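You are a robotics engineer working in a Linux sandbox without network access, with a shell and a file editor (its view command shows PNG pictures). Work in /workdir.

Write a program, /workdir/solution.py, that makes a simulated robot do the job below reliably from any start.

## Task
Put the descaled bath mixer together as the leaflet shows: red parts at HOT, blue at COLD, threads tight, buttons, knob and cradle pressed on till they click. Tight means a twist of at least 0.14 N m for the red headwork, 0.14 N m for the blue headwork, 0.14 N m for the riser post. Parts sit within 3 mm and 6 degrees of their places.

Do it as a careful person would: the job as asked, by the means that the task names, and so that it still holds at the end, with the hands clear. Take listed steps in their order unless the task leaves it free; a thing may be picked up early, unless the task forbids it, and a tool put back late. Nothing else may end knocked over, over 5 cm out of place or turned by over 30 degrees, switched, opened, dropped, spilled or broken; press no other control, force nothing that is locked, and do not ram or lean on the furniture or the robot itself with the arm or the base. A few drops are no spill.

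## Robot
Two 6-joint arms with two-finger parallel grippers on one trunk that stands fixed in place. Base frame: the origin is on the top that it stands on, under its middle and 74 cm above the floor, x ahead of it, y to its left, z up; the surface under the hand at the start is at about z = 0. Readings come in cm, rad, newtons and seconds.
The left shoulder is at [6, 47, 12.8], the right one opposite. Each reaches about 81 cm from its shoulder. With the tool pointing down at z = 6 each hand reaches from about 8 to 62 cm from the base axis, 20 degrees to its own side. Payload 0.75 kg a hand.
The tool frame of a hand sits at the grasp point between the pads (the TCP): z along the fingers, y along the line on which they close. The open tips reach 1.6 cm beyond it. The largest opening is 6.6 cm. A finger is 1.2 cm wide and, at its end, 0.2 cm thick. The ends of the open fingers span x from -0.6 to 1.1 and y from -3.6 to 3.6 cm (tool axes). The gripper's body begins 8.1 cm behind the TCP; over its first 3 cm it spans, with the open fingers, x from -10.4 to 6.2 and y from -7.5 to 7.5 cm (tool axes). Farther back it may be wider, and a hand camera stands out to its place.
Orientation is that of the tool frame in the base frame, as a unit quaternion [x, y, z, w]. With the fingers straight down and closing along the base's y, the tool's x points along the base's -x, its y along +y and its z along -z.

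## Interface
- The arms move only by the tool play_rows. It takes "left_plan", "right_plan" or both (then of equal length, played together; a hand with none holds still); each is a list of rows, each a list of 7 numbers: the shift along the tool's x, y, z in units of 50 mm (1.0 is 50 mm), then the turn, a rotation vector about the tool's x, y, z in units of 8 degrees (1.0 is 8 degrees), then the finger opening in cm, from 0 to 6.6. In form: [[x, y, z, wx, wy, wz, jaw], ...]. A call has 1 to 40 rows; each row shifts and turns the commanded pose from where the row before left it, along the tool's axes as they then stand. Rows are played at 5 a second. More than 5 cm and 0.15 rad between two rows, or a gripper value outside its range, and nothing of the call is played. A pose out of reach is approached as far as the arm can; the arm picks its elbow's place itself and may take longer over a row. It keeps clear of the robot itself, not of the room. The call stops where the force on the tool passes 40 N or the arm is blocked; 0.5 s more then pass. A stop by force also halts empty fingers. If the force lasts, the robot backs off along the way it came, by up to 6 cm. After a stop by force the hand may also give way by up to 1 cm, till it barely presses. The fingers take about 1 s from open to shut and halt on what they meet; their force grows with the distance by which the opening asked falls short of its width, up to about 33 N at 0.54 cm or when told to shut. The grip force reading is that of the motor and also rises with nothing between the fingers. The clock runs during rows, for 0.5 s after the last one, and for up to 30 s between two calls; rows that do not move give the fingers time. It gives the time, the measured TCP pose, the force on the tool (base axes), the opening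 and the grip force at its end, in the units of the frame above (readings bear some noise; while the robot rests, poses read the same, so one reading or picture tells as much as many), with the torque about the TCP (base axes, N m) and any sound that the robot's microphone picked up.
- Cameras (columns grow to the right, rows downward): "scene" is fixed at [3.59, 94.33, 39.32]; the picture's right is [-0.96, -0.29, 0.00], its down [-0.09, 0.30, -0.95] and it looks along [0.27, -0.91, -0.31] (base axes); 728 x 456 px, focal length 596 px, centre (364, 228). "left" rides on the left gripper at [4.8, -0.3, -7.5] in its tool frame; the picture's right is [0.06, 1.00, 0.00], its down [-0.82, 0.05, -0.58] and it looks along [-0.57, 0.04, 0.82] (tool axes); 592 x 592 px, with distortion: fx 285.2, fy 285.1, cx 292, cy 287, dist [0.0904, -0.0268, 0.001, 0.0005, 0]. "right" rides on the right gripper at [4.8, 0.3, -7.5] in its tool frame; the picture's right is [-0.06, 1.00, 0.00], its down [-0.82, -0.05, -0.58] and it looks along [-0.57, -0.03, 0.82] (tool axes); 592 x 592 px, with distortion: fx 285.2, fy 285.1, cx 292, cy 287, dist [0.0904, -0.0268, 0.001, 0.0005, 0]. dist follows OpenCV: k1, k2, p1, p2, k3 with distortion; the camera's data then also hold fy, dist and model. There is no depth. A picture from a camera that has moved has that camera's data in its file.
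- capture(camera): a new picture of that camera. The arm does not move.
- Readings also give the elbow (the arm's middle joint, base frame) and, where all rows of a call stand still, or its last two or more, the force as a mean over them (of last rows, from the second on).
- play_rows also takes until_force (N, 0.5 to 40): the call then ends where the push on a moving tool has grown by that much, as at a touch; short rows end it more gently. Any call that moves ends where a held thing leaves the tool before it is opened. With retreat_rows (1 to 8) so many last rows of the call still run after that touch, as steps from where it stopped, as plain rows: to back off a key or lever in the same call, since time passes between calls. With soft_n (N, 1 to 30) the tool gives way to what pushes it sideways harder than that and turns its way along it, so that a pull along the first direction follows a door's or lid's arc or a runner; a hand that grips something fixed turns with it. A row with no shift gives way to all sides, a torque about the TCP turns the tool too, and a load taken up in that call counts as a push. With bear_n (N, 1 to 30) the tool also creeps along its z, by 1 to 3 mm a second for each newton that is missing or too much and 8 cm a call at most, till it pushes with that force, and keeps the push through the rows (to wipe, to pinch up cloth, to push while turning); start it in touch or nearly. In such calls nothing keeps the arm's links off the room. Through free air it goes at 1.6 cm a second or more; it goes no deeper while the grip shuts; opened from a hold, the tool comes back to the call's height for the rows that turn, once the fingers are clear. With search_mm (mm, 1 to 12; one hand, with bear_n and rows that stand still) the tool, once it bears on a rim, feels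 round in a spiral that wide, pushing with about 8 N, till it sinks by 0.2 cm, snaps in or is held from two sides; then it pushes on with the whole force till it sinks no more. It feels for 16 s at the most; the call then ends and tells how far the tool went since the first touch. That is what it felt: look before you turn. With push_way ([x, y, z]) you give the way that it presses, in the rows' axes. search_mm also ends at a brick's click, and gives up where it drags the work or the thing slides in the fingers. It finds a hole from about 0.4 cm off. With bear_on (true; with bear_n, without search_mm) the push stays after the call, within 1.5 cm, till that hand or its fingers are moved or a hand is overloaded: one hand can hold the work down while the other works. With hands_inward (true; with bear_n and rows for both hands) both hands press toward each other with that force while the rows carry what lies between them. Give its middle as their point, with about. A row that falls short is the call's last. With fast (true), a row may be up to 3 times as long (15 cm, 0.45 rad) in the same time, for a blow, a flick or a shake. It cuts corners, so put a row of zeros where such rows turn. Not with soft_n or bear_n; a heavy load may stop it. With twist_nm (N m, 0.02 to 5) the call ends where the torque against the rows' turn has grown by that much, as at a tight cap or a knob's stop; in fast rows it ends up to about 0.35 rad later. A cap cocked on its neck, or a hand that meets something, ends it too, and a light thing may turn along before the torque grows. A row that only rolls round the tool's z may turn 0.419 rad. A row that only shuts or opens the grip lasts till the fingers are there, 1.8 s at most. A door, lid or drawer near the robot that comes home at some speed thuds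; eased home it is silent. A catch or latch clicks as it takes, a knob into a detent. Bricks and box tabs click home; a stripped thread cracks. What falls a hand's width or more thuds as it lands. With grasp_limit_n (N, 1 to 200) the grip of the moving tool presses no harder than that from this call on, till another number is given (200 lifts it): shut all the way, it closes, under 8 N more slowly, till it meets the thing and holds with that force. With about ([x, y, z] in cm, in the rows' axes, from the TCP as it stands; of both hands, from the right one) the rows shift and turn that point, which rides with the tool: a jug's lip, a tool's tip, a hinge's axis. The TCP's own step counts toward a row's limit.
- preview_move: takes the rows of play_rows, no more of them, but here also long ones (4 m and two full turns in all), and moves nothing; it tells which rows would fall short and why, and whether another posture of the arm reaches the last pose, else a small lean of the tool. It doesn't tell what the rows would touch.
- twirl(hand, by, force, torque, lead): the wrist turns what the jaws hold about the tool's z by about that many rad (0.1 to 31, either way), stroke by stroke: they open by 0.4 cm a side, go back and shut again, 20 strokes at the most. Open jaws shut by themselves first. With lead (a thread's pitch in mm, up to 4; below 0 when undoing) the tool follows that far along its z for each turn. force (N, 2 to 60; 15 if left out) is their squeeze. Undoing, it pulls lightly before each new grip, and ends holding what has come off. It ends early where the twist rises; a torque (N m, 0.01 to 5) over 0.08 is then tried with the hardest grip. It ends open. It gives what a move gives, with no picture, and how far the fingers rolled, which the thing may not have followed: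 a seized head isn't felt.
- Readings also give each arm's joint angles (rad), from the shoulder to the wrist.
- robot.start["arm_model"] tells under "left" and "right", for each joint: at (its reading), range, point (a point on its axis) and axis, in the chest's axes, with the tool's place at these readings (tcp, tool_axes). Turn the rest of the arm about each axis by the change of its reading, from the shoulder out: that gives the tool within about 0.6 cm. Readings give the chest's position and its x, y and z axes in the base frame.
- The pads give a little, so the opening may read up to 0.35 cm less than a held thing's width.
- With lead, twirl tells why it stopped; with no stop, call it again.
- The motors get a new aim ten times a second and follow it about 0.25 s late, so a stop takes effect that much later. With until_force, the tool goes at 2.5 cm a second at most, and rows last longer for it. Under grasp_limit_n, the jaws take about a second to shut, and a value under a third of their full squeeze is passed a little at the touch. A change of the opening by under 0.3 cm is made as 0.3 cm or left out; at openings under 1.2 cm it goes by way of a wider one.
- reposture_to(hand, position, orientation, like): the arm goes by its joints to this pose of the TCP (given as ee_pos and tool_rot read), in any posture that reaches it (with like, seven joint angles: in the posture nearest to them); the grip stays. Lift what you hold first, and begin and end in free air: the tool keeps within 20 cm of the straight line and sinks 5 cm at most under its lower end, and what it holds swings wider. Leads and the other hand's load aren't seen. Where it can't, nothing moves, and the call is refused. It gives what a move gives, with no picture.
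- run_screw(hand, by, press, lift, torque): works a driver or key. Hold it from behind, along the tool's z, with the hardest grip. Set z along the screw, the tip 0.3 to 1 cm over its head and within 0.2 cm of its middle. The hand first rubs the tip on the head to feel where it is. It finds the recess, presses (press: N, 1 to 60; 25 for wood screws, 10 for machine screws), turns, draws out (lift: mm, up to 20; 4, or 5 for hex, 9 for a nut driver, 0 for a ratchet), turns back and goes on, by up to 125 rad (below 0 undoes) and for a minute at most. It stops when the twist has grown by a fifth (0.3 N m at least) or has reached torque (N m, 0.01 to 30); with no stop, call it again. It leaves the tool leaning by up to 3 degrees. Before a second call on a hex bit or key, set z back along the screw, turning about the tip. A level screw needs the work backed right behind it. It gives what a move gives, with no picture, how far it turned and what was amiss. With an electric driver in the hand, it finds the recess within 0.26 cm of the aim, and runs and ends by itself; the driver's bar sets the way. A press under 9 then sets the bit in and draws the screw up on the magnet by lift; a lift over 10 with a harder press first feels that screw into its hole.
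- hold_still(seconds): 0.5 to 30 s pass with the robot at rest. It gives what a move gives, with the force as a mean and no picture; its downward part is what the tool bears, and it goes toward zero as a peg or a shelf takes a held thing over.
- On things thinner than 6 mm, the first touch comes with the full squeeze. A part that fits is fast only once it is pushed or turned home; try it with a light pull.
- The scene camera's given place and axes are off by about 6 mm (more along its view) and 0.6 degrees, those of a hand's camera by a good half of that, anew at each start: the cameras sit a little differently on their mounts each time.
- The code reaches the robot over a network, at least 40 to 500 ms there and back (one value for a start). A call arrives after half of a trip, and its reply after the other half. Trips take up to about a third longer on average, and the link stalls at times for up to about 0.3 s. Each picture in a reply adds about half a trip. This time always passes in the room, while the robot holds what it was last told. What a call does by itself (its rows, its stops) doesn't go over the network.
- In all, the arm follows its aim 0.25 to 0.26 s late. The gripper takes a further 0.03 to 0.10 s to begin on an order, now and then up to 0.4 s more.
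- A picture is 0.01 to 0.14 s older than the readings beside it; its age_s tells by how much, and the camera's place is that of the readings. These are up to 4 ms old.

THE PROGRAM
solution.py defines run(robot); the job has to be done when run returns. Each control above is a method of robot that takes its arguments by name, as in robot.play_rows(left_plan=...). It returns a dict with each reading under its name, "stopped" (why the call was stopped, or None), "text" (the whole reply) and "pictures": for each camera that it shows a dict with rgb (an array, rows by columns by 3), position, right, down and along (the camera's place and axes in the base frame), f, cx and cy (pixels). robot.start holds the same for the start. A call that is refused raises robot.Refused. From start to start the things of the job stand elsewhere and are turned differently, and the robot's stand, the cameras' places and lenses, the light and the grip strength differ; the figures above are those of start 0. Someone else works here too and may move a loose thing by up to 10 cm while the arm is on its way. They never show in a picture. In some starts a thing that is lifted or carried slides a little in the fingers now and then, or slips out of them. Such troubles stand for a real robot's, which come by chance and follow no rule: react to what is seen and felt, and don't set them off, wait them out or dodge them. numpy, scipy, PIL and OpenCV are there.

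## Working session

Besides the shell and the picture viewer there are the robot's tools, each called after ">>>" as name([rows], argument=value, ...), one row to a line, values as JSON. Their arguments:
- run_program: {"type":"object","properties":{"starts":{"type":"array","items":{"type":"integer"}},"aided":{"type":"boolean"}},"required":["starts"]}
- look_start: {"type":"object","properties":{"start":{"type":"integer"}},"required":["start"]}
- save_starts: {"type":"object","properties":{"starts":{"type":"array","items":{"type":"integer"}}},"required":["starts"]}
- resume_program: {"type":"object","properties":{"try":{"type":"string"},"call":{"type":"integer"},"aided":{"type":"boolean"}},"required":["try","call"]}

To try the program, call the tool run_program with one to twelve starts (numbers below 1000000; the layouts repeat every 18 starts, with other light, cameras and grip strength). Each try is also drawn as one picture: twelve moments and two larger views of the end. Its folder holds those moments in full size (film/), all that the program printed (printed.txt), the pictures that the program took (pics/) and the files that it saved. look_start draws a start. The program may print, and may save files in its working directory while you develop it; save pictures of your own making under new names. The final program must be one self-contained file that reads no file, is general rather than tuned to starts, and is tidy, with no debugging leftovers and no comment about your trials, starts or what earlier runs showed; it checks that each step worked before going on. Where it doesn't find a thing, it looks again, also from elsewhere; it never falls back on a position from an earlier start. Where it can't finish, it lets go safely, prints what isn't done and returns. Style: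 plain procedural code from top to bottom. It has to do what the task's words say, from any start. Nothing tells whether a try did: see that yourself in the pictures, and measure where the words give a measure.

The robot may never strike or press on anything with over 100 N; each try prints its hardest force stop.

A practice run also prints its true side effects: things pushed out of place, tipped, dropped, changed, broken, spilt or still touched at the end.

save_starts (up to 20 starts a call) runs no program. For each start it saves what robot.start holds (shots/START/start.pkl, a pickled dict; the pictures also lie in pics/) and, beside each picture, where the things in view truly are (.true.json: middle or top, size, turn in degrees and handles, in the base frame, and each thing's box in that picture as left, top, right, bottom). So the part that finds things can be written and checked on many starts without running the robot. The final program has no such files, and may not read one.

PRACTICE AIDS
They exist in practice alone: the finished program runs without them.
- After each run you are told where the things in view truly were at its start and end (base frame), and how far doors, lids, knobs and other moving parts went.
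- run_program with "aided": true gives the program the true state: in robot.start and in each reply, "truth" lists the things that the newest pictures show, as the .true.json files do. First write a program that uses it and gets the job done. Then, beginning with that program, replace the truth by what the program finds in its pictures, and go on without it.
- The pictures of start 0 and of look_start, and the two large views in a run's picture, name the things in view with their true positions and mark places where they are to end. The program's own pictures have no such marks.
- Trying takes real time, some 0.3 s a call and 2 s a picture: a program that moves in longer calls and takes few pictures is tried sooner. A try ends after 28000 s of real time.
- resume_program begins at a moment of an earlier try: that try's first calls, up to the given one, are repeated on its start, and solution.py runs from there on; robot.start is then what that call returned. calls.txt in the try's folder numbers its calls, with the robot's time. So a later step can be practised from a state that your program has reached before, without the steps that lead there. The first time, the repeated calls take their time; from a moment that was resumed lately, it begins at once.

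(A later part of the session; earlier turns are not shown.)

```bash
cd /workdir && cat src/p9_job.py
```

```text
# ---------------------------------------------------------------- the job
# For each step: the part, where it comes to rest on the mixer, how far above that it is clear of the mixer,
# how far above that it has to be in line, and what makes it fast.  A step that comes twice is checked again.

HOT, COLD = -9, 9
STEPS = [{"kind": kind, "place": vec(*place), "clear": clear, "mouth": mouth, "how": how}
         for kind, place, clear, mouth, how in (
             ("piston", (0, 0, 7.2), 1.9, 1.88, "drop"),
             ("jumper", (HOT, 0, 6.9), 1.6, 1.57, "drop"),
             ("jumper", (COLD, 0, 6.9), 1.6, 1.57, "drop"),
             ("red headwork", (HOT, 0, 8.27), 1.65, 1.63, "screw"),
             ("blue headwork", (COLD, 0, 8.27), 1.65, 1.63, "screw"),
             ("shroud", (HOT, 0, 8.55), 6.0, 3.15, "set"),
             ("shroud", (COLD, 0, 8.55), 6.0, 3.15, "set"),
             ("handle", (HOT, 0, 11.6), 2.9, 2.9, "set"),
             ("handle", (COLD, 0, 11.6), 2.9, 2.9, "set"),
             ("knob", (0, -5.6, 8.2), 1.0, 1.0, "press"),
             ("red button", (HOT, 0, 13.6), 0.9, 0.9, "press"),
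             ("handle", (HOT, 0, 11.6), 2.9, 2.9, "set"),
             ("blue button", (COLD, 0, 13.6), 0.9, 0.9, "press"),
             ("handle", (COLD, 0, 11.6), 2.9, 2.9, "set"),
             ("riser", (0, 0, 8.75), 1.7, 0.75, "screw"),
             ("cradle", (0, 0, 17.8), 1.2, 1.15, "press"),
             ("handset", (0.28, 0, 20.9), 2.5, 1.1, "set"))]
THREAD_DEPTH, THREAD_PITCH = 0.53, 0.18
AMPLE_TWIST, ENOUGH_TWIST = 0.34, 0.235

# The fingertips' height on a part and its width there: first for running it down, last for making it tight.
SCREW_HOLDS = {"headwork": [(1.15, 2.8)], "riser": [(3.4, 1.4), (1.05, 3.5)]}


def grasp(plan):
    """Takes hold of a part."""
    thing, hand, grip = plan["thing"], plan["hand"], plan["grip"]
    arm, opening = ARM[hand], plan["width"] + plan["spare"]
    JOB["tried"].append(plan["at"])
    work_with(hand)
    travel(hand, backed_off(plan["at"], 5), OPEN)
    on_thing = chain(inverse(thing["pose"]), plan["at"])
    sight_loose(thing, look(hand))
    tell(None, thing, "take")  #DEV
    at = chain(thing["pose"], on_thing)
    slide(hand, backed_off(at, 2.5), jaw=opening, rest=2)
    for enough in (0.15, 0.25, 0.4):
        miss = slide(hand, at, free=False)
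        if norm(miss) < enough or miss[2] > 0.7:
            break
    dbg("at part", 10 * miss, arm["force"])  #DEV
    if norm(miss) > 0.4:
        raise Setback("something is in the fingers' way")
    position, R = chain(inverse(tool(hand)), chain(at, inverse(grip)))
    set_jaw(hand, 0)
    dbg("opening", arm["opening"])  #DEV
    if not max(plan["width"] - 0.6, 0.25) < arm["opening"] < plan["width"] + 0.45:
        set_jaw(hand, opening)
        thing["lost"] = True
        raise Setback("the fingers did not shut on the part")
    centre, axis = position + R @ plan["point"], R @ plan["axis"]
    R = swing(axis, axis * vec(1, 0, 1)) @ R
    arm.update(held=thing, plan=plan, squeezed=arm["opening"], grip=inverse((centre * vec(1, 0, 1) - R @ plan["point"], R)))


def take(things, goal):
    """Takes up one of these parts, or first what is in its way, and lifts it clear."""
    plan = plan_fetch(things, goal)
    dbg("PLAN", goal["kind"], plan["cost"], *([] if plan["cost"] == np.inf else [plan["thing"]["kind"], "direct" if "place" in plan["goal"] else "relay", plan["hand"], plan["key"], middle_of(plan["thing"])]))  #DEV
    if plan["cost"] == np.inf:
        things[0]["lost"] = True
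        raise Setback(f"there is no way to take the {goal['kind']}")
    grasp(plan)
    rise(plan["hand"], 7 if plan["thing"]["pose"][0][2] > 6 else 4)


def bring(hand, seat, height, **manner):
    """Moves the held part to a height over its seat; tells by how much it misses that."""
    slide(hand, chain(shifted(seat, height * UP), ARM[hand]["grip"]), **manner)
    miss = held_pose(hand)[0] - seat[0] - height * UP
    dbg("bring %.2f" % height, 10 * miss, ARM[hand]["force"])  #DEV
    return miss


def sight_work(hand, goal, anew=False):
    view = look(hand)
    sight_held(hand, view)
    if "place" in goal:
        sight_mixer(view, anew)


def lower(hand, goal, spin):
    """Lowers the held part onto its seat.  Where it meets a rim, it is tried again at the likeliest place left."""
    arm = ARM[hand]
    floor = release_height(goal, spin, arm["grip"], arm["plan"]["width"])
    spots = box_points((-0.45, -0.45, 0), (0.45, 0.45, 0), 0.05)
    passes = np.exp(-(norm(spots[:, None] - spots) / 0.13) ** 4)
    belief = np.exp(-0.5 * (norm(spots) / 0.11) ** 2) + 0.08 * np.exp(-0.5 * (norm(spots) / 0.25) ** 2)
    rim, aim, odds = goal["mouth"], np.zeros(3), belief
    stem = mixer()["pose"][1] @ JOB.get(("stem", *goal["place"][:2]), np.zeros(3))
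    for peck in range(9):
        seat = seat_of(goal, spin)
        for _ in range(2):
            if norm(bring(hand, shifted(seat, aim + stem * (rim > 1)), rim + 0.35) / vec(0.09, 0.09, 0.3)) < 1:
                break
        first, last = max(rim - 0.45, floor - 0.3), floor - 0.3 * (floor == 0)
        for height in np.linspace(first, last, int(max(first - last, 0) / 0.8 + 0.9) + 1):
            miss = bring(hand, shifted(seat, aim + stem * (height > 1)), height, step=0.3, free=False)
            if miss[2] > 0.65 or miss[2] > 0.15 and arm["force"][2] > 6:
                break
        level = height + miss[2]
        if level < floor + (0.15 + 0.06 * peck if goal["how"] == "screw" else 0.4):
            return
        tell(hand, arm["held"], "blocked at %.2f" % level)  #DEV
        tried = (aim + miss) * vec(1, 1, 0)
        odds = (odds if abs(level - rim) < 0.6 else belief) * (1 - 0.9 * np.exp(-(norm(spots - tried) / 0.13) ** 4))
        bring(hand, shifted(seat, tried + stem * (level > 1)), level + 0.4)
        sight_work(hand, goal)
        rim, aim = level, spots[(passes @ odds).argmax()]
    raise Setback(f"the {goal['kind']} does not go onto its seat")


def press_down(hand, point, forces):
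    """Presses harder and harder until something clicks."""
    start = tool(hand)[0]
    for force in forces:
        if JOB["clicks"] or norm(tool(hand)[0] - start) > 0.6:
            break
        push(hand, -force * UP, point)
        dbg("push", force, 10 * (tool(hand)[0] - start), ARM[hand]["force"])  #DEV


def let_go(hand):
    """Opens the fingers as far as there is room, and lifts them off the part."""
    arm = ARM[hand]
    tree, width = solid(all_but(arm["held"])), arm["plan"]["width"]
    relax(hand)
    arm["held"]["pose"], arm["held"] = held_pose(hand), None
    set_jaw(hand, next((opening for opening in (OPEN, width + 2) if crowding([tool(hand)], opening, tree) < 0.5), width + 1))
    rise(hand, 3.5)
    if arm["jaw"] < OPEN:
        set_jaw(hand, OPEN)


def put(hand, goal, spin):
    """Brings the held part to a goal, lets go of it and looks where it then is."""
    arm = ARM[hand]
    thing, hover = arm["held"], chain(shifted(seat_of(goal, spin), (goal["clear"] + 0.9) * UP), arm["grip"])
    backs = [hover[1] @ BACK_OFF * share for share in (1, 0.5)]
    poses = [shifted(hover, np.r_[back[:2], max(back[2], 0.7)]) for back in backs] + [shifted(hover, 0.7 * UP)]
    travel(hand, next((pose for pose in poses if strain(hand, pose) < np.inf), hover))
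    sight_work(hand, goal, anew=True)
    cost = put_cost(dict(arm["plan"], grip=arm["grip"]), goal, spin, solid(all_but(thing)))
    JOB["tried"].append(chain(seat_of(goal, spin), arm["grip"]))
    if cost == np.inf:
        raise Setback("the part has moved in the fingers")
    bring(hand, seat_of(goal, spin), goal["clear"] + 0.9)
    if "pose" in goal:
        floor = release_height(goal, spin, arm["grip"], arm["plan"]["width"])
        for height in (0.3, -0.1 if floor else -0.25):
            bring(hand, seat_of(goal, spin), floor + height, step=0.3, free=False)
        thing["lost"] = True
        return let_go(hand)
    sight_work(hand, goal)
    JOB["clicks"] = 0
    lower(hand, goal, spin)
    if goal["how"] == "press" and tool(hand)[1][2, 2] < -0.85:
        press_down(hand, held_pose(hand)[0], (12, 18, 24))
    let_go(hand)
    sight_seated(thing, goal, look(hand))


def sight_seated(thing, goal, view, depth=0.0):
    """Looks at a part that should be on its seat, or that much deeper."""
    tell(None, thing, "seated")  #DEV
    sight_mixer(view)
    seat = seat_of(goal)[0] - depth * UP, levelled(thing["pose"][1])
    sight_part(thing, view, [seat, thing["pose"]], [0.12, 0.12, 0.15, 0.04, 0.04, 0.06])


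def is_seated(thing, goal):
    position, R = chain(inverse(seat_of(goal)), thing["pose"])
    height = position[2] - np.clip(position[2], -THREAD_DEPTH * (goal["how"] == "screw"), 0.12 * (goal["how"] == "drop"))
    limits = vec(0.27, 0.3, 0.06 + 0.1 / norm(thing["shape"]["centres"]).max())
    dbg("seat?", position, np.degrees([angle(R[:, 2], UP), out_of_line(thing, goal)]))  #DEV
    clicked = goal["how"] == "press" and JOB["clicks"]
    return (vec(norm(position[:2]), abs(height), angle(R[:, 2], UP)) < limits * (2 if clicked else 1)).all()


def out_of_line(thing, goal):
    """How far a part with arms is turned about its own axis from the nearest way in which it is to stand."""
    R, period = seat_of(goal)[1].T @ thing["pose"][1], 2 * np.pi / len(spins_of(thing["kind"], goal))
    return ((np.arctan2(R[1, 0], R[0, 0]) + period / 2) % period - period / 2) * (period > 1)


def turn_into_line(thing, goal):
    """Turns a part on its seat."""
    tree, options = solid(all_but(thing)), []
    for option in pick_options(thing, THINGS):
        hand, end = option["hand"], chain(chain(thing["pose"], (0 * UP, rot_z(-out_of_line(thing, goal)))), option["grip"])
        if strain(hand, end) < np.inf and abs(joints_for(hand, end) - joints_for(hand, option["at"])).max() < 2:
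            cost = option["cost"] + strain(hand, end) + crowding([end], option["width"] + 1, tree)
            options.append(dict(option, cost=cost + 0.01 * norm(tool(hand)[0] - end[0]), thing=thing, goal=goal, spin=0))
    plan = cheapest(options)
    dbg("TURN", thing["kind"], plan["cost"], np.degrees(out_of_line(thing, goal)))  #DEV
    if plan["cost"] == np.inf:
        raise Setback(f"there is no way to turn the {thing['kind']}")
    hand = plan["hand"]
    grasp(plan)
    sight_work(hand, goal, anew=True)
    thing["pose"] = held_pose(hand)
    slide(hand, chain(chain(thing["pose"], (0 * UP, rot_z(-out_of_line(thing, goal)))), ARM[hand]["grip"]), free=False)
    let_go(hand)
    sight_seated(thing, goal, look(hand))


def press(thing, goal):
    """Presses a part home with the shut fingertips."""
    tree, points, options = solid(THINGS), thing["shape"]["centres"], []
    top = points[norm(points[:, :2]) < 0.5, 2].max()
    hover = points[:, 2].max() - top + 2
    for hand, yaw, lean in product(HANDS, np.arange(12) * np.pi / 6, (0, 0.2, 0.4, 0.6)):
        R = rot_z(yaw) @ rot_x(lean) @ DOWN
        at = seat_of(goal)[0] + top * UP - R @ TIP, R
        cost = effort(hand, [at, shifted(at, hover * UP)]) + 3 * lean + crowding([shifted(at, 0.6 * UP)], 0, tree)
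        options.append({"cost": cost + 0.01 * norm(gap(tool(hand), at) * vec(1, 1, 1, 5, 5, 5)), "hand": hand, "at": at})
    plan = cheapest(options)
    dbg("PRESS", plan["cost"], plan["hand"], plan["at"][1][:, 2])  #DEV
    if plan["cost"] == np.inf:
        raise Setback("the part's top is out of reach")
    hand, R = plan["hand"], plan["at"][1]
    JOB["tried"].append(plan["at"])
    work_with(hand)
    travel(hand, shifted(plan["at"], hover * UP), OPEN)
    sight_seated(thing, goal, look(hand))
    at = seat_of(goal)[0] + top * UP - R @ TIP, R
    set_jaw(hand, 0)
    slide(hand, shifted(at, 0.8 * UP))
    for height in (0.3, -0.3):
        slide(hand, shifted(at, height * UP), step=0.3, free=height > 0)
    press_down(hand, at[0] + R @ TIP, (16, 22, 27, 31, 35))
    relax(hand)
    rise(hand, hover + 0.5)
    set_jaw(hand, OPEN)
    sight_seated(thing, goal, look(hand))


def roll(hand, by, step=0.29, **options):
    """Turns the last joint alone."""
    turns = [*np.linspace(0, by, int(abs(by) / step) + 2)[1:], by]
    return send(hand, [commanded(hand) + vec(0, 0, 0, 0, 0, turn) for turn in turns], **options)


def screwing_plan(thing, goal):
    """The hand that screws a part down, and the readings of its last joint between which it has room."""
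    height, width = SCREW_HOLDS[thing["kind"].split()[-1]][0]
    tree, options, turns = solid(all_but(thing)), [], np.arange(-11, 12) * np.pi / 12
    for hand in HANDS:
        q = joints_for(hand, (seat_of(goal)[0] + (height + TIP[2]) * UP, DOWN))
        if q is not None:
            poses = [true_tool(hand, np.r_[q[:5], turn], ARM[hand]["play"]) for turn in turns]
            free = room(poses, *hand_points(width + 1.5), tree) > 0.6
            for count, first in product((21, 17, 13, 9, 5), range(len(turns))):
                if free[first:first + count + 1].sum() > count:
                    cost = strain(hand, poses[first]) + 8 / count + 0.01 * norm(tool(hand)[0] - poses[0][0])
                    options.append({"cost": cost, "hand": hand, "at": poses[first], "ends": turns[[first, first + count]]})
    return cheapest(options)


def twist(hand):
    """The torque, in N m, with which the wrist turns a thread in."""
    return -ARM[hand]["torque"] @ forward(hand, ARM[hand]["q"])[1][:, 2]


def tighten(hand, end, width):
    """Turns on in small steps till the twist is ample; gives the most twist that lasted for two of them."""
    arm, twists = ARM[hand], [0, 0]
    while len(twists) < 30 and arm["q"][5] < end and arm["opening"] > width - 0.45 and min(twists[-2:]) < AMPLE_TWIST:
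        roll(hand, 0.035 if twists[-1] < AMPLE_TWIST else 0.012)
        twists.append(twist(hand))
        if len(twists) > 7 and np.median(twists[-5:]) < 0.12:
            break
    dbg("twist", arm["q"][5], arm["opening"], [round(100 * t) for t in twists[2:]], arm["force"])  #DEV
    return max(map(min, twists, twists[1:]))


def turn_in(hand, thing, goal, first, last):
    """Turns the part under the hand in, stroke by stroke; gives the twist that it was made tight with."""
    arm, holds = ARM[hand], SCREW_HOLDS[thing["kind"].split()[-1]]
    across = thing["pose"][1][:, 1] @ tool(hand)[1]
    flats, turned, twists, snug = arm["q"][5] + np.arctan2(-across[0], across[1]), 0, [0], False
    for _ in range(int(32 / (last - first)) + 6):
        height, width = holds[-1 if snug else 0]
        set_jaw(hand, width + 1.3)
        if snug:
            slide(hand, shifted(tool(hand), 0.4 * UP))
        roll(hand, first + (flats - first) % (np.pi / 3) - arm["q"][5])
        sight_mixer(look(hand))
        sunk = THREAD_DEPTH if snug else min(turned / 2 / np.pi * THREAD_PITCH, THREAD_DEPTH)
        at = seat_of(goal)[0] + (height + TIP[2] - sunk) * UP, levelled(tool(hand)[1] @ DOWN) @ DOWN
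        if norm(slide(hand, at, step=0.6, free=not snug) / vec(0.1, 0.1, 1 if snug else 0.25)) > 1:
            slide(hand, at, free=not snug)
        set_jaw(hand, 0)
        dbg("stroke", 10 * (tool(hand)[0] - at[0]), arm["opening"], twist(hand), arm["force"])  #DEV
        if arm["opening"] < width - 0.6:
            break
        slide(hand, shifted(tool(hand), -(0.3 if snug else 0.1) * UP), free=False)
        stroke = last - arm["q"][5]
        ran = roll(hand, stroke, 0.09 if snug or turned + stroke > 17 else 0.29, twist_nm=0.12)
        dbg("rolled", ran, stroke - last + arm["q"][5], 10 * (tool(hand)[0] - at[0]), arm["opening"], twist(hand), arm["force"])  #DEV
        if (not ran or twist(hand) > 0.14) and (height, width) == holds[-1]:
            twists.append(tighten(hand, last + 0.1, width))
        if twists[-1] >= AMPLE_TWIST or sum(vec(*twists) > ENOUGH_TWIST) >= 3:
            break
        flats, turned = arm["q"][5], turned + stroke - last + arm["q"][5]
        snug = len(holds) > 1 and (snug or not ran or turned > 22)
    relax(hand)
    set_jaw(hand, width + 1.3)
    return max(twists)


def screw(thing, goal):
    """Screws a part down; tells whether it got tight."""
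    plan = screwing_plan(thing, goal)
    if plan["cost"] == np.inf:
        raise Setback("the thread is out of reach")
    hand = plan["hand"]
    dbg("SCREW", hand, plan["cost"], plan["ends"])  #DEV
    work_with(hand)
    travel(hand, true_tool(hand, lifted(hand, joints_for(hand, plan["at"]), 1), ARM[hand]["play"]), OPEN)
    sight_seated(thing, goal, look(hand))
    reached = turn_in(hand, thing, goal, *plan["ends"])
    rise(hand, 3.5)
    set_jaw(hand, OPEN)
    sight_seated(thing, goal, look(hand), THREAD_DEPTH)
    return reached > ENOUGH_TWIST and (thing["pose"][0] - seat_of(goal)[0])[2] < 0.3 - THREAD_DEPTH


def deliver(hand, goal):
    """Brings the held part to the goal, or sets it down where it can be taken up better."""
    arm = ARM[hand]
    thing, plan = arm["held"], arm["plan"]
    if plan.pop("thing", None) is None:
        plan = best_plan(thing, goal if thing["kind"] == goal.get("kind") else None, [dict(plan, grip=arm["grip"], cost=0)])
        dbg("REPLAN", plan["cost"], "place" in plan.get("goal", ()))  #DEV
    if plan["cost"] == np.inf:
        raise Setback(f"there is no way to set the {thing['kind']} down")
    put(hand, plan["goal"], plan["spin"])


def make_fast(thing, goal):
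    """Does the next thing that a part on its seat needs; tells whether that was the last."""
    if abs(out_of_line(thing, goal)) > 0.06:
        turn_into_line(thing, goal)
    elif goal["how"] == "press" and not JOB["clicks"]:
        press(thing, goal)
    elif goal["how"] != "screw" or screw(thing, goal):
        join_to_mixer(thing, goal)
        return True
    return False


def advance(goal):
    """Does the next thing that a step needs; tells whether the step is then done."""
    lost = [thing for thing in [mixer()] + THINGS if thing.get("lost")]
    holding = [hand for hand in HANDS if ARM[hand]["held"]]
    things = [thing for thing in THINGS if thing["kind"] == goal["kind"]]
    begun = [thing for thing in things if norm(thing["pose"][0] - seat_of(goal)[0]) < 4]
    if lost:
        find_again(lost[0])
    elif holding:
        deliver(holding[0], goal)
    elif tuple(goal["place"]) in JOB["fitted"]:
        check_again(goal)
    elif not things:
        find([goal["kind"]], look_all_over() + look_all_over(), *TABLE)
    elif begun and is_seated(begun[0], goal):
        return make_fast(begun[0], goal)
    elif begun and not begun[0].get("just found"):
        find_again(begun[0])
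    else:
        take(begun or things, goal)
    return False


def reshape_mixer():
    mixer()["shape"] = joined(KINDS["mixer"][0], *[moved(KINDS[kind][0], pose) for kind, pose in JOB["fitted"].values()])


def join_to_mixer(thing, goal):
    """Makes a part that is in place a piece of the mixer's shape."""
    position, R = chain(inverse(mixer()["pose"]), thing["pose"])
    place = goal["place"] - THREAD_DEPTH * (goal["how"] == "screw") * UP
    offset = 0.6 * (position - place) * vec(1, 1, 0) * (goal["kind"] == "jumper")
    JOB["stem", place[0], place[1]] = offset
    JOB["fitted"][tuple(goal["place"])] = thing["kind"], (place + offset, levelled(R))
    THINGS[:] = all_but(thing)
    reshape_mixer()


def check_again(goal):
    """Makes a part that was put in place earlier a thing of its own again, and looks at it."""
    kind, pose = JOB["fitted"].pop(tuple(goal["place"]))
    reshape_mixer()
    THINGS.append(new_thing(kind, chain(mixer()["pose"], pose)))
    sight_seated(THINGS[-1], goal, look(min(HANDS, key=lambda hand: norm(tool(hand)[0] - seat_of(goal)[0]))))


def withdraw():
    """After a setback, notes a part that has slipped out, and lifts the hand that was at work."""
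    for hand in HANDS:
        arm = ARM[hand]
        if arm["held"] and arm["opening"] < arm["squeezed"] / 2:
            arm["held"].update(pose=held_pose(hand), lost=True)
            arm["held"] = None
        if room([shifted(tool(hand), -3 * UP)], *hand_points(arm["opening"]), solid(THINGS))[0] < 1 or arm["held"]:
            if not arm["held"] and arm["jaw"] < arm["opening"]:
                set_jaw(hand, arm["opening"] + 1)
            rise(hand, 4)


def install(goal):
    """Works at a step until it is done; gives what keeps it from being done, if anything."""
    JOB["tried"], JOB["clicks"], trouble, upset = [], 0, "it could not be made fast", False
    searches = JOB["searches"]
    for _ in range(24):
        snapshot(goal)  #DEV
        if JOB["searches"] > searches + 5:
            return "a thing was not found"
        try:
            if upset:
                upset = False
                withdraw()
            if advance(goal):
                return None
        except Setback as setback:
            dbg("SETBACK", setback)  #DEV
            trouble, upset = str(setback), True
    return trouble


def clear_hands():
    """Sets down what is still held and takes both hands away."""
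    for hand in HANDS:
        for _ in range(3):
            try:
                withdraw()
                if ARM[hand]["held"]:
                    ARM[hand]["plan"].pop("thing", None)
                    deliver(hand, {})
                park(hand)
                break
            except Setback as setback:
                print("While clearing the hands:", setback)


def run(robot):
    begin(robot)
    todo = list(STEPS)
    try:
        trouble = resume(todo) and None if RESUME else None if survey() else "the mixer was not found"  #DEV
        """  #DEV
        trouble = None if survey() else "the mixer was not found"
        """  #DEV
    except Setback as setback:
        trouble = str(setback)
    while todo and not trouble:
        trouble = install(todo[0])
        todo = todo if trouble else todo[1:]
        dbg("DONE", len(STEPS) - len(todo), trouble)  #DEV
    if THINGS:
        clear_hands()
    if todo:
        print(f"Not done ({trouble}):", ", ".join(step["kind"] for step in todo))
```

```bash
cd /workdir && cat src/p8_see.py
```

```text
# ---------------------------------------------------------------- keeping track of things

def set_on_ground(thing):
    """Lets a thing that is seen at the ground touch it; tells whether it stands upright there, and makes that exact."""
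    position, R = thing["pose"]
    floor = ground_height(position) * (thing["kind"] not in SLABS)
    if angle(R[:, 2], UP) < 0.1 and abs(position[2] - floor) < 0.25:
        thing["pose"] = np.r_[position[:2], floor], levelled(R)
        return True
    corners = carry(thing["pose"], thing["shape"]["quads"][:, 0])
    least, most = [(corners[:, 2] - ground_height(corners, margin)).min() for margin in (0.3, -0.3)]
    if thing["kind"] not in SLABS and least < 0.35 and most > -0.5:
        thing["pose"] = shifted(thing["pose"], -np.clip(0, least, most) * UP)
    return False


def spread_about(pose, point, spread):
    """The covariance of a pose that shifts and turns by about this much round a point."""
    A = lever(pose[0] - point)
    return A @ np.diag(np.square(spread)) @ A.T


def near(thing, distance):
    """The other things that come this close to one."""
    middle = middle_of(thing)
    return [other for other in all_but(thing) if other["kind"] in KINDS and norm(points_of(other) - middle).min() < distance]


def held_pose(hand):
    return chain(tool(hand), inverse(ARM[hand]["grip"]))


def sight_held(hand, view):
    """Fits the held part to a picture, in the tool's frame, and blanks it out there."""
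    arm = ARM[hand]
    inside = dict(view, clear=clear_pixels(view), camera=camera_mount(hand))
    pose = inverse(arm["grip"])
    seen = settle(dict(arm["held"], pose=pose), [inside], spread_about(pose, PAD, (0.12, 0.03, 0.1, 0.015, 0.06, 0.05)),
                  (0.36, 0.15, 0.08))
    if seen["match"] < 0.52:
        for shift, turn in product(((0, 0, 0), (0, 0, 0.7), (0.6, 0, 0), (-0.6, 0, 0)), (0, -0.3, 0.3)):
            slid = chain((PAD + shift - rot_y(turn) @ PAD, rot_y(turn)), pose)
            spread = spread_about(slid, PAD, (0.25, 0.03, 0.25, 0.03, 0.15, 0.08))
            other = settle(dict(arm["held"], pose=slid), [inside], spread, (0.6, 0.3, 0.15, 0.08))
            seen = dict(other, match=other["match"] - 0.07) if other["match"] - 0.07 > seen["match"] else seen
    dbg("held", gap(seen["pose"], pose) * vec(10, 10, 10, 57, 57, 57), np.array(seen["detail"]))  #DEV
    show(inside, seen, "held")  #DEV
    arm["grip"] = inverse(seen["pose"])
    view["clear"] = inside["clear"] & (draw(inside, seen["shape"], seen["pose"])[0] == 0)


def sight_mixer(view, anew=True):
    """Fits the mixer to a picture; where it is not about where it was, it is looked for."""
    thing = mixer()
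    view, before = behind(view, near(thing, 12)), thing["pose"]
    if len(outline_points(view, thing["shape"], before)[0]) < 40:
        return
    prior = (before[0] * vec(1, 1, 0), levelled(before[1])) if anew else before
    ahead = carry(view["camera"], 12 * UP)
    spread = spread_about(prior, ahead, vec(0.25, 0.25, 0.12, 0.004, 0.004, 0.01) * (1 if anew else 0.4))
    pose, edges = fit(thing["shape"], prior, [view], spread, (0.5, 0.2, 0.08) if anew else (0.25, 0.12, 0.08), shake=0.005)
    if edges < 0.5:
        spread = spread_about(prior, ahead, (1, 1, 0.12, 0.004, 0.004, 0.08))
        wide = fit(thing["shape"], prior, [view], spread, (1.5, 0.8, 0.4, 0.2, 0.08), shake=0.005)
        pose, edges = wide if wide[1] > edges + 0.05 else (pose, edges)
    dbg("mixer", gap(pose, before) * vec(10, 10, 10, 57, 57, 57), edges)  #DEV
    show(view, dict(thing, pose=pose), "mixer")  #DEV
    if edges < (0.33 if thing.pop("just found", False) else 0.42):
        thing["lost"] = True
        raise Setback("the mixer is not where it was")
    thing["pose"] = pose


def sight_part(thing, view, guesses, spread):
    """Fits a loose part to a picture from each of these poses; where none suits, it is looked for."""
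    view = behind(view, near(thing, 6))
    seen = likeliest(settle(dict(thing, pose=pose), [view], spread, (1.6 * spread[0], 0.2, 0.1)) for pose in guesses)
    dbg("part", thing["kind"], gap(seen["pose"], guesses[0]) * vec(10, 10, 10, 57, 57, 57), np.array(seen["detail"]))  #DEV
    show(view, seen, "part")  #DEV
    if max(seen["match"], seen["edges"] - 0.2) < (0.3 if thing.pop("just found", False) else 0.41):
        thing["lost"] = True
        raise Setback(f"the {thing['kind']} is not where it was")
    thing["pose"] = seen["pose"]


def sight_loose(thing, view):
    tilt = 0.01 if set_on_ground(thing) else 0.06
    sight_part(thing, view, [thing["pose"]], [0.3, 0.3, 0.08, tilt, tilt, 0.1])


def look_from(hand, choices):
    """Takes a picture from the first of each list of tool poses that the arm reaches with room to spare."""
    work_with(hand)
    views, tree, held = [], solid(all_but(ARM[hand]["held"])), ARM[hand]["held"]
    for poses in choices:
        for lift, pose in product((0, 4, 8, -3), poses):
            pose = shifted(pose, lift * UP)
            if strain(hand, pose) < np.inf and crowding([pose, shifted(pose, (-9 if held else -3) * UP)], OPEN, tree) < 0.1:
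                travel(hand, pose, None if held else OPEN)
                views.append(look(hand))
                if held:
                    sight_held(hand, views[-1])
                break
    return views


def free_hands():
    """The hands that can look round: the one that holds a part, or else both."""
    return [hand for hand in HANDS if ARM[hand]["held"]] or HANDS


def look_round(spot):
    hand = min(free_hands(), key=lambda hand: norm(spot - ARM[hand]["shoulder"]))
    way = spot - ARM[hand]["shoulder"]
    return look_from(hand, [[camera_at(hand, spot * vec(1, 1, 0) + rot_z(yaw) @ vec(-back, 0, 27), yaw, lean)
                             for back, lean in ((9, 0), (16, 0.25), (23, 0.5), (2, -0.2))]
                            for yaw in np.arctan2(way[1], way[0]) + np.radians((-75, -25, 25, 75))])


def look_all_over():
    """Pictures of the whole table, from other places each time."""
    JOB["searches"] += 1
    shift = rot_z(2.4 * JOB["searches"]) @ vec(4, 0, -2)
    return [view for hand in free_hands() for view in look_from(hand, [[shifted(pose, shift)] for pose in survey_poses(hand)])]


def lined_up(views):
    """The views, with their cameras so placed that they agree on where the mixer is."""
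    cameras = []
    for view in views:
        sight_mixer(view)
        cameras.append(chain(inverse(mixer()["pose"]), view["camera"]))
    return [dict(view, camera=chain(mixer()["pose"], camera)) for view, camera in zip(views, cameras)]


def find_again(thing):
    """Looks for a thing round where it was last known, then all over the table."""
    kind, spot, (position, R) = thing["kind"], middle_of(thing), thing["pose"]
    on_mixer = position[2] > 6 and norm((position - mixer()["pose"][0])[:2]) < 12
    views = lined_up(look_round(spot)) if on_mixer else look_round(spot)
    hidden = [behind(view, near(thing, 6)) for view in views]
    tilt, drops = (0.01, [0]) if kind == "mixer" else (0.25, np.arange(0, min(spot[2], 4), 0.7))
    spins = np.arange(0.2, 2 * np.pi / KINDS[kind][1], 0.2) if on_mixer and KINDS[kind][1] else []
    guesses = [(position - drop * UP, R) for drop in drops] + [(position, R @ rot_z(spin)) for spin in spins]
    seen = likeliest(settle(dict(thing, pose=pose), hidden, [0.6] * 3 + [tilt, tilt, 0.2], (0.7, 0.35, 0.15)) for pose in guesses)
    dbg("AGAIN", kind, len(views), seen["pose"][0] - thing["pose"][0], np.array(seen["detail"]))  #DEV
    THINGS[:] = all_but(thing)
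    reach = (14 if seen["match"] < 0.52 else 3) + norm(points_of(thing) - spot).max()
    if views and not find([kind], views, spot[:2] - reach, spot[:2] + reach, 0.48):
        seen = likeliest([seen, THINGS.pop()])
    if seen["match"] < 0.42 and not find([kind], views + look_all_over(), *TABLE):
        seen = THINGS.pop()
    dbg("FOUND", kind, middle_of(seen), np.degrees(angle(seen["pose"][1][:, 2], UP)), seen["match"])  #DEV
    if seen["match"] >= 0.42 or kind == "mixer":
        for other in [other for other in THINGS if kind == "mixer" and other["pose"][0][2] > 6]:
            other["pose"] = chain(seen["pose"], chain(inverse(thing["pose"]), other["pose"]))
        thing.update({"pose": seen["pose"], "lost": seen["match"] < 0.42, "just found": True})
        set_on_ground(thing)
        THINGS.append(thing)


def survey():
    """Calibrates the arms and finds the things on the table; tells whether the mixer is among them."""
    views = []
    for shift in (vec(0, 0, 0), vec(-3, 2, 2)):
        for hand in HANDS:
            work_with(hand)
            for pose in survey_poses(hand):
                follow(hand, joint_line(hand, ARM[hand]["q"], solve(hand, shifted(pose, shift))), OPEN, rest=0)
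                views.append(look(hand))
        support = calibrate(views)
        dbg("support", support)  #DEV
        for hand in HANDS:
            learn_table_colour(hand, [view for view in views if view["hand"] == hand])
        THINGS.clear()
        if np.median(support) > 30 and not find(SLABS, views, *TABLE):
            break
    if not any(thing["kind"] == "mixer" for thing in THINGS):
        return False
    level_world(views)
    find_leaflet()
    foot = joined(lathe([(10.5, 0, BLACK), (9, 7, BLACK), (5, 8, BLACK), (5, 17, BLACK), (0, 17)], ORIGIN, circle(48), 1))
    THINGS.extend({"kind": "arm", "shape": foot, "pose": (ARM[hand]["shoulder"] * vec(1, 1, 0), EYE)} for hand in HANDS)
    missing = find([step["kind"] for step in STEPS], views, *TABLE)
    dbg("missing", missing)  #DEV
    if missing:
        find(missing, views + look_all_over(), *TABLE)
    for thing in THINGS:
        set_on_ground(thing)
    return True
```

```bash
cd /workdir && cat src/p7_plan.py
```

```text
# ---------------------------------------------------------------- planning
# A grip is the pose of the tool in the frame of the part that it holds.
# A goal is a place on the mixer or a pose on the table.

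PAD = vec(0.25, 0, 0.8)
TIP = vec(0.33, 0, 1.6)
BACK_OFF = vec(-1.5, 0, -2.5)

# The ways to hold each part: a point between the pads, the part's axis there, its width, the tool's turns round
# that axis (first, step), the least and the most that the tool may lean to it, and how much less good that hold is.
HOLDS = {
    "piston": [(z * UP, UP, 1.6, (0, 15), (0, 110), 0) for z in (2.5, 2.9)],
    "jumper": [(z * UP, UP, 0.6, (0, 15), (0, 130), 0) for z in (2.0, 2.6)]
    + [(0.3 * UP, UP, 1.8, (0, 15), (40, 130), 0.5), (vec(-0.1, 0, 1.4), EYE[1], 3.1, (166, 180), (70, 110), 3)],
    "headwork": [(1.5 * UP, UP, 2.8, (0, 30), (0, 110), 0), (1.8 * UP, UP, 2.8, (0, 30), (0, 110), 0),
                 (3.1 * UP, UP, 1.84, (0, 15), (0, 90), 1), (4.4 * UP, UP, 0.8, (0, 15), (0, 110), 2)],
    "shroud": [(1.3 * UP, UP, 4.0, (0, 15), (0, 180), 0)],
    "handle": [(1.5 * UP, UP, 2.2, (45, 90), (0, 20), 0)]
    + [(rot_z(k * np.pi / 2) @ vec(1.9, 0, 1.2), rot_z(k * np.pi / 2)[:, 0], 0.9, (0, 180), (30, 150), 5) for k in range(4)],
    "knob": [(1.4 * UP, UP, 2.1, (0, 15), (0, 180), 0)],
    "button": [(z * UP, UP, 2.1, (0, 15), (0, 180), 0) for z in (0.8, 1.1)],
    "riser": [(z * UP, UP, 1.4, (0, 15), (0, 110), 0) for z in (4.4, 6.0)],
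    "cradle": [(1.3 * UP, UP, 1.8, (0, 180), (0, 40), 0), (0.8 * UP, UP, 1.8, (0, 30), (50, 180), 1.5)],
    "handset": [(vec(-0.8, 0, 0), EYE[0], 2.2, (0, 10), (50, 130), 0)]}


def box_points(low, high, step):
    axes = [np.linspace(a, b, int((b - a) / step + 0.99) + 1) for a, b in zip(low, high)]
    return np.stack(np.meshgrid(*axes), -1).reshape(-1, 3)


FINGER = np.vstack([box_points((np.interp(back, (-1.6, 7), (-0.16, -3.2)), np.interp(back, (-1.6, 7), (0, 0.8)), -back),
                               (np.interp(back, (-1.6, 7), (0.83, 2.9)), np.interp(back, (-1.6, 4.4), (0.15, 2.7)), -back),
                               1.3 + 0.3 * back)
                    for back in (-1.6, -1.2, -0.7, -0.1, 0.7, 1.7, 3, 4.4, 6.5)])
PALM = np.vstack([box_points((-4, -7.5, -11.5), (3, 7.5, -8.1), 3.5), box_points((-11.5, -2.2, -13.5), (-5.5, 2.2, -8.3), 3),
                  box_points((4, -1, -10), (6.2, 1, -7.3), 3), box_points((-3.5, -3.5, -23), (3.5, 3.5, -15), 4)])



def cheapest(options):
    return min(options, key=lambda option: option["cost"], default={"cost": np.inf})


def mixer():
    return next(thing for thing in THINGS if thing["kind"] == "mixer")


def all_but(thing):
    return [other for other in THINGS if other is not thing]


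def seat_of(goal, spin=0.0):
    if "pose" in goal:
        return goal["pose"][0], goal["pose"][1] @ rot_z(spin)
    return carry(mixer()["pose"], goal["place"]), levelled(mixer()["pose"][1]) @ rot_z(spin)


def spins_of(kind, goal):
    """The turns about its own axis in which a part may be brought to a goal."""
    count = 24 if goal.get("how") == "screw" else KINDS[kind][1] or 24
    return np.linspace(0, 2 * np.pi, count, endpoint=False)


@lru_cache
def hand_points(opening):
    """Points on the hand, and the distance that each should keep."""
    points = np.vstack([on_finger(FINGER, -1, opening), on_finger(FINGER, 1, opening), PALM])
    return points, np.interp(-points[:, 2], (-1.6, 0, 8), (0.5, 0.6, 2.0))


def backed_off(pose, distance):
    """A tool pose moved as nearly upward as it can be without a finger coming nearer to what lies between them."""
    return shifted(pose, distance * unit(UP - pose[1][:, 1] * pose[1][2, 1]))


def room(poses, points, margins, tree):
    """For each pose, the least share of its margin that a point keeps from the things and the ground."""
    placed = np.array([carry(pose, points) for pose in poses])
    height = placed[..., 2] - ground_height(placed, 0.2)
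    distance = tree.query(placed, distance_upper_bound=np.max(margins))[0]
    return np.minimum((np.minimum(distance, 0.35 + np.minimum(height, 3 * height)) / margins).min(1), 1)


def crowding(poses, opening, tree):
    """The cost of how near the hand comes to things at these poses."""
    share = room(poses, *hand_points(opening), tree).min()
    return 6 * (1 - share) + 20 * max(0, 0.55 - share) if share > 0.3 else np.inf


def body_room(hand, q):
    """How far the hand keeps from the robot's mast and from the upper link and the foot of its own arm."""
    shoulder, points = ARM[hand]["shoulder"], carry(forward(hand, q), hand_points(5.0)[0])
    rods = np.array([6 * UP, vec(-15, 0, 39), 30 * (rot_z(q[0]) @ rot_y(q[1]))[:, 2]])
    offsets = points[:, None] - np.array([0 * UP, 6 * UP, shoulder])
    shares = np.clip((offsets * rods).sum(-1) / (rods ** 2).sum(-1), 0, 1)
    from_foot = np.maximum(norm((points - shoulder)[:, :2]) - 11.2, points[:, 2] - 8.6)
    return min((norm(offsets - shares[..., None] * rods) - vec(4.2, 2.5, 5)).min(), from_foot.min())


def strain(hand, pose):
    """How awkward a tool pose is for the arm; infinite where it cannot be held."""
    arm, q = ARM[hand], joints_for(hand, pose)
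    if q is None:
        return np.inf
    bend = q[2] - np.arctan2(arm["upper"][0], arm["upper"][2])
    spare = np.r_[q - arm["low"], arm["high"] - q, q[4] - 0.25, bend - 0.25].min()
    apart = body_room(hand, q) if spare > 0.06 else 0
    if apart < 0.6:
        return np.inf
    return 0.02 / spare + 3 * max(0, 0.7 - bend) + 2 * max(0, 0.7 - q[4]) + 0.03 * abs(q[[3, 5]]).sum() + max(0, 2.5 - apart)


def effort(hand, poses):
    """The cost of working at the first of these tool poses by way of the others; what was tried before costs more."""
    position, R = poses[0]
    again = sum(norm(position - at[0]) < 2.5 and np.trace(R.T @ at[1]) > 2.7 for at in JOB["tried"])
    return max(strain(hand, pose) for pose in poses) + 0.8 * angle(R[:, 2], -UP) + 1.5 * again


def grips_of(kind):
    """Yields each grip of a part, with its cost and a key that is the same for grips that differ only by their turn."""
    for number, (point, axis, width, (first, step), (least, most), cost) in enumerate(HOLDS[kind.split()[-1]]):
        leans = [lean for lean in range(-170, 190, 10) if least <= abs(lean) <= most]
        for shallow, lean, turn in product((0, 0.35), leans, range(first, 360, step)):
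            R = swing(UP, axis) @ rot_z(np.radians(turn)) @ rot_y(np.radians(lean)) @ DOWN
            yield {"grip": (point - R @ (PAD + shallow * UP), R), "point": point, "axis": axis, "width": width,
                   "key": (number, shallow, lean), "cost": cost + 3 * shallow}


def alike_poses(thing):
    """The thing's pose, with a round one's y axis level; a piston also the other way round."""
    position, R = thing["pose"]
    if KINDS[thing["kind"]][1] == 0:
        R = rot_z(np.arctan2(R[1, 2], R[0, 2])) @ rot_y(angle(R[:, 2], UP))
    if thing["kind"] == "piston":
        return [(position, R), chain((position, R), (3.2 * UP, rot_y(np.pi)))]
    return [(position, R)]


def pick_options(thing, things):
    """All ways to take a thing where it lies among these things, the best first."""
    tree, options = solid(things), []
    for pose, option in product(alike_poses(thing), grips_of(thing["kind"])):
        at = chain(pose, option["grip"])
        if at[1][2, 2] > -0.6 or abs(at[1][2, 1]) > 0.72:
            continue
        close, hover = [at, backed_off(at, 1.5)], backed_off(at, 5)
        efforts = {hand: effort(hand, [at, hover]) for hand in HANDS if strain(hand, at) < np.inf}
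        if not efforts:
            continue
        cost, spare = crowding(close, option["width"] + 1.5, tree), 1.5
        if cost > 2:
            cost, spare = min((cost, spare), (1.5 + crowding(close, option["width"] + 0.9, tree), 0.9))
        if cost < np.inf:
            cost = max(cost, crowding([hover], OPEN, tree)) + option["cost"] + 1.5 * abs(at[1][2, 1])
            options += [dict(option, cost=cost + efforts[hand], hand=hand, at=at, spare=spare) for hand in efforts]
    return sorted([option for option in options if option["cost"] < np.inf], key=lambda option: option["cost"])


def release_height(goal, spin, grip, width):
    """How far above its seat a part has to be let go, for the fingers to stay over the ground or the mouth of a bore."""
    if goal["how"] not in ("drop", "lay"):
        return 0.0
    points = hand_points(width)[0]
    tips = carry(grip, points[points[:, 2] > -1]) @ seat_of(goal, spin)[1][2]
    return max(goal["mouth"] + 0.4 - tips.min(), 0)


def put_cost(option, goal, spin, tree, limit=np.inf):
    at = chain(seat_of(goal, spin), option["grip"])
    if carry(at, -10 * UP)[2] < 4 or at[1][2, 2] > 0.4 or abs(at[1][2, 1]) > 0.8:
        return np.inf
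    release = release_height(goal, spin, option["grip"], option["width"])
    poses = [shifted(at, release * UP), shifted(at, (goal["clear"] + 0.9) * UP)]
    cost = effort(option["hand"], poses) + release if release < max(goal["mouth"] - 0.4, 0.5) else np.inf
    if cost >= limit:
        return np.inf
    return cost + max(crowding(poses, option["width"] + 1.0, tree), crowding([backed_off(at, 3.5)], OPEN, tree))


def direct_plan(thing, goal, options, limit=np.inf):
    """The best of these ways to hold a thing for bringing it to a goal, with the spin that it has there."""
    tree, spins, known, best = solid(all_but(thing)), spins_of(thing["kind"], goal), set(), {"cost": np.inf}
    for option in options:
        if option["cost"] < limit and (len(spins) <= 6 or (option["hand"], option["key"]) not in known):
            known.add((option["hand"], option["key"]))
            for spin in spins:
                cost = option["cost"] + put_cost(option, goal, spin, tree, limit - option["cost"])
                if cost < limit:
                    best, limit = dict(option, cost=cost, goal=goal, spin=spin), cost
    return best


def free_spots(thing):
    """Level places with room round them, first those that both hands reach."""
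    grid = np.mgrid[14:44:2, -40:41:2, 0:1].reshape(3, -1).T * 1.0
    reach = min(norm(thing["shape"]["centres"][:, :2]).max() + 2.5, 11)
    flat = ground_height(grid, reach - 1.5) == ground_height(grid, 1.5 - reach)
    grid[:, 2] = ground_height(grid)
    others = solid(all_but(thing))
    clear = np.min([others.query(grid + z * UP)[0] for z in (1, 4, 7)], 0)
    far = np.max([norm(grid - ARM[hand]["shoulder"]) for hand in HANDS], 0) - 1.5 * np.minimum(clear, 7)
    spots = []
    for k in np.argsort(far):
        if flat[k] and clear[k] > reach and grid[k, 2] < BOARD_TOP and all(norm(grid[k] - spot) > 7 for spot in spots):
            spots.append(grid[k])
    return spots


def tipping_tilt(shape):
    """The tilt, in degrees, up to which a shape that is let go falls back onto its foot."""
    foot = shape["centres"][shape["centres"][:, 2] < 0.1]
    return np.degrees(np.arctan2(np.ptp(foot[:, 1]) / 2, abs(np.average(shape["centres"][:, 2], weights=shape["areas"]))))


def relay_plan(thing, goal, options):
    """A way to set a thing down so that it can then be brought to its goal, or at least lies more nearly upright."""
    (shape, repeats, rests), best = KINDS[thing["kind"]], {"cost": np.inf}
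    ways = [(0, 0)] + [(tilt, 0) for tilt in (15, 30) if repeats == 0 and tilt < 0.75 * tipping_tilt(shape)]
    ways += [(tilt, tilt) for tilt in rests if 70 < tilt < 110][:1] + [(tilt, None) for tilt in (25, 50, 75)]
    for (tilt, rest), spot in product(ways, free_spots(thing)[:6]):
        if best["cost"] < (np.inf if rest is None else 7 + rest / 10):
            break
        for yaw in np.arange(0, 6.2 / (1 if tilt else repeats or 8), np.pi / 4):
            laid, lying = [(spot + resting_origin(shape, R), R) for R in (rot_z(yaw) @ rot_x(np.radians(a or 0)) for a in (tilt, rest))]
            first = direct_plan(thing, {"pose": laid, "how": "lay", "clear": 0.3, "mouth": spot[2] - laid[0][2] - 0.1}, options,
                                best["cost"] - 1)
            if first["cost"] < best["cost"] - 1:
                there, then = dict(thing, pose=lying), 0 if goal is None else 20
                if goal and rest is not None:
                    then = min(then, direct_plan(thing, goal, pick_options(there, all_but(thing) + [there]))["cost"])
                best = cheapest([best, dict(first, cost=first["cost"] + then + 1)])
    return best


def best_plan(thing, goal, options):
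    plan = direct_plan(thing, goal, options) if goal else {"cost": np.inf}
    return cheapest([plan, relay_plan(thing, goal, options)]) if plan["cost"] > 5 and options else plan


def clearing_plan(thing, goal):
    """A way to move a loose neighbour that keeps the hand from a thing."""
    loose = [other for other in all_but(thing) if other["kind"].split()[-1] in HOLDS]
    apart = [cKDTree(points_of(other)).query(points_of(thing))[0].min() for other in loose]
    for other in [loose[k] for k in np.argsort(apart)[:3] if apart[k] < 8]:
        if best_plan(thing, goal, pick_options(thing, all_but(other)))["cost"] < 12:
            plan = best_plan(other, None, pick_options(other, THINGS))
            if plan["cost"] < 8:
                return dict(plan, thing=other)
    return {"cost": np.inf}


def plan_fetch(things, goal):
    """Which thing to take up next and how, on the way to having one of these at the goal."""
    options = [pick_options(thing, THINGS) for thing in things]
    plan = cheapest(dict(direct_plan(thing, goal, ways), thing=thing) for thing, ways in zip(things, options))
    if plan["cost"] > 5:
        plan = cheapest(dict(best_plan(thing, goal, ways), thing=thing) for thing, ways in zip(things, options))
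    if plan["cost"] > 13:
        plan = cheapest([plan] + [clearing_plan(thing, goal) for thing in things])
    return plan


def lifted(hand, q, steps):
    """Joint readings with the hand raised by some steps: from the shoulder, or up and outward where it is near that."""
    pose = forward(hand, q)
    out = (pose[0] - ARM[hand]["shoulder"]) * vec(1, 1, 0)
    moved_out = solve(hand, shifted(pose, steps * 2.5 * (UP + unit(out)))) if norm(out) < 28 else None
    return q - vec(0, 0.08 * steps, 0, 0, 0, 0) if moved_out is None or abs(moved_out - q).max() > 1.2 else moved_out


def travel(hand, pose, jaw=None):
    """Takes the tool to a pose, lifting the arm as far as the way needs."""
    arm, start, goal = ARM[hand], ARM[hand]["q"], joints_for(hand, pose)
    if goal is None:
        raise Setback("a pose is out of reach")
    points, margins = hand_points(arm["opening"] if jaw is None else jaw)
    if arm["held"]:
        load = carry(inverse(arm["grip"]), arm["held"]["shape"]["centres"][::12])
        points, margins = np.vstack([points, load]), np.r_[margins, np.full(len(load), 0.6)]
    tree, ends, best = solid(all_but(arm["held"])), (tool(hand), pose), {"cost": np.inf}
    for up, down in sorted(product(range(7), range(7)), key=sum):
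        corners = [start, lifted(hand, start, up), lifted(hand, goal, down), goal]
        legs = [joint_line(hand, a, b) for a, b in zip(corners, corners[1:])]
        path = np.array([start] + sum(legs, []))
        path = np.vstack([path[1:-1], (path[1:] + path[:-1]) / 2])
        poses = [true_tool(hand, q, arm["play"]) for q in path]
        away = np.array([min(norm(on[0] - end[0]) + 3 * norm(norm(on[1] - end[1])) for end in ends) for on in poses])
        share = room(poses, points, margins + np.minimum(0.3 * away, 1.5)[:, None], tree)[away > 1]
        share = min(share.min(initial=1), min(body_room(hand, q) / min(1 + far, 3) for q, far in zip(path, away)))
        best = cheapest([best, {"cost": 0.03 * (up + down) + 4 * (1 - share), "legs": legs}])
        if best["cost"] <= 0.03 * (up + down + 1):
            break
    dbg("travel", hand, best["cost"], level=1 if best["cost"] > 1.5 else 2)  #DEV
    follow(hand, sum([leg + leg[-1:] for leg in best["legs"] if abs(leg[-1] - start).max() > 1e-6], []) or [goal], jaw)


def park(hand):
    """Takes a hand to its own side, out of the other's way."""
    pose = vec(22, 46 * np.sign(ARM[hand]["shoulder"][1]), 24), DOWN
    if abs(joints_for(hand, pose) - ARM[hand]["q"]).max() < 0.2:
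        return
    if THINGS:
        travel(hand, pose)
    else:
        follow(hand, joint_line(hand, ARM[hand]["q"], joints_for(hand, pose)))


def work_with(hand):
    park(HANDS[1 - HANDS.index(hand)])
```

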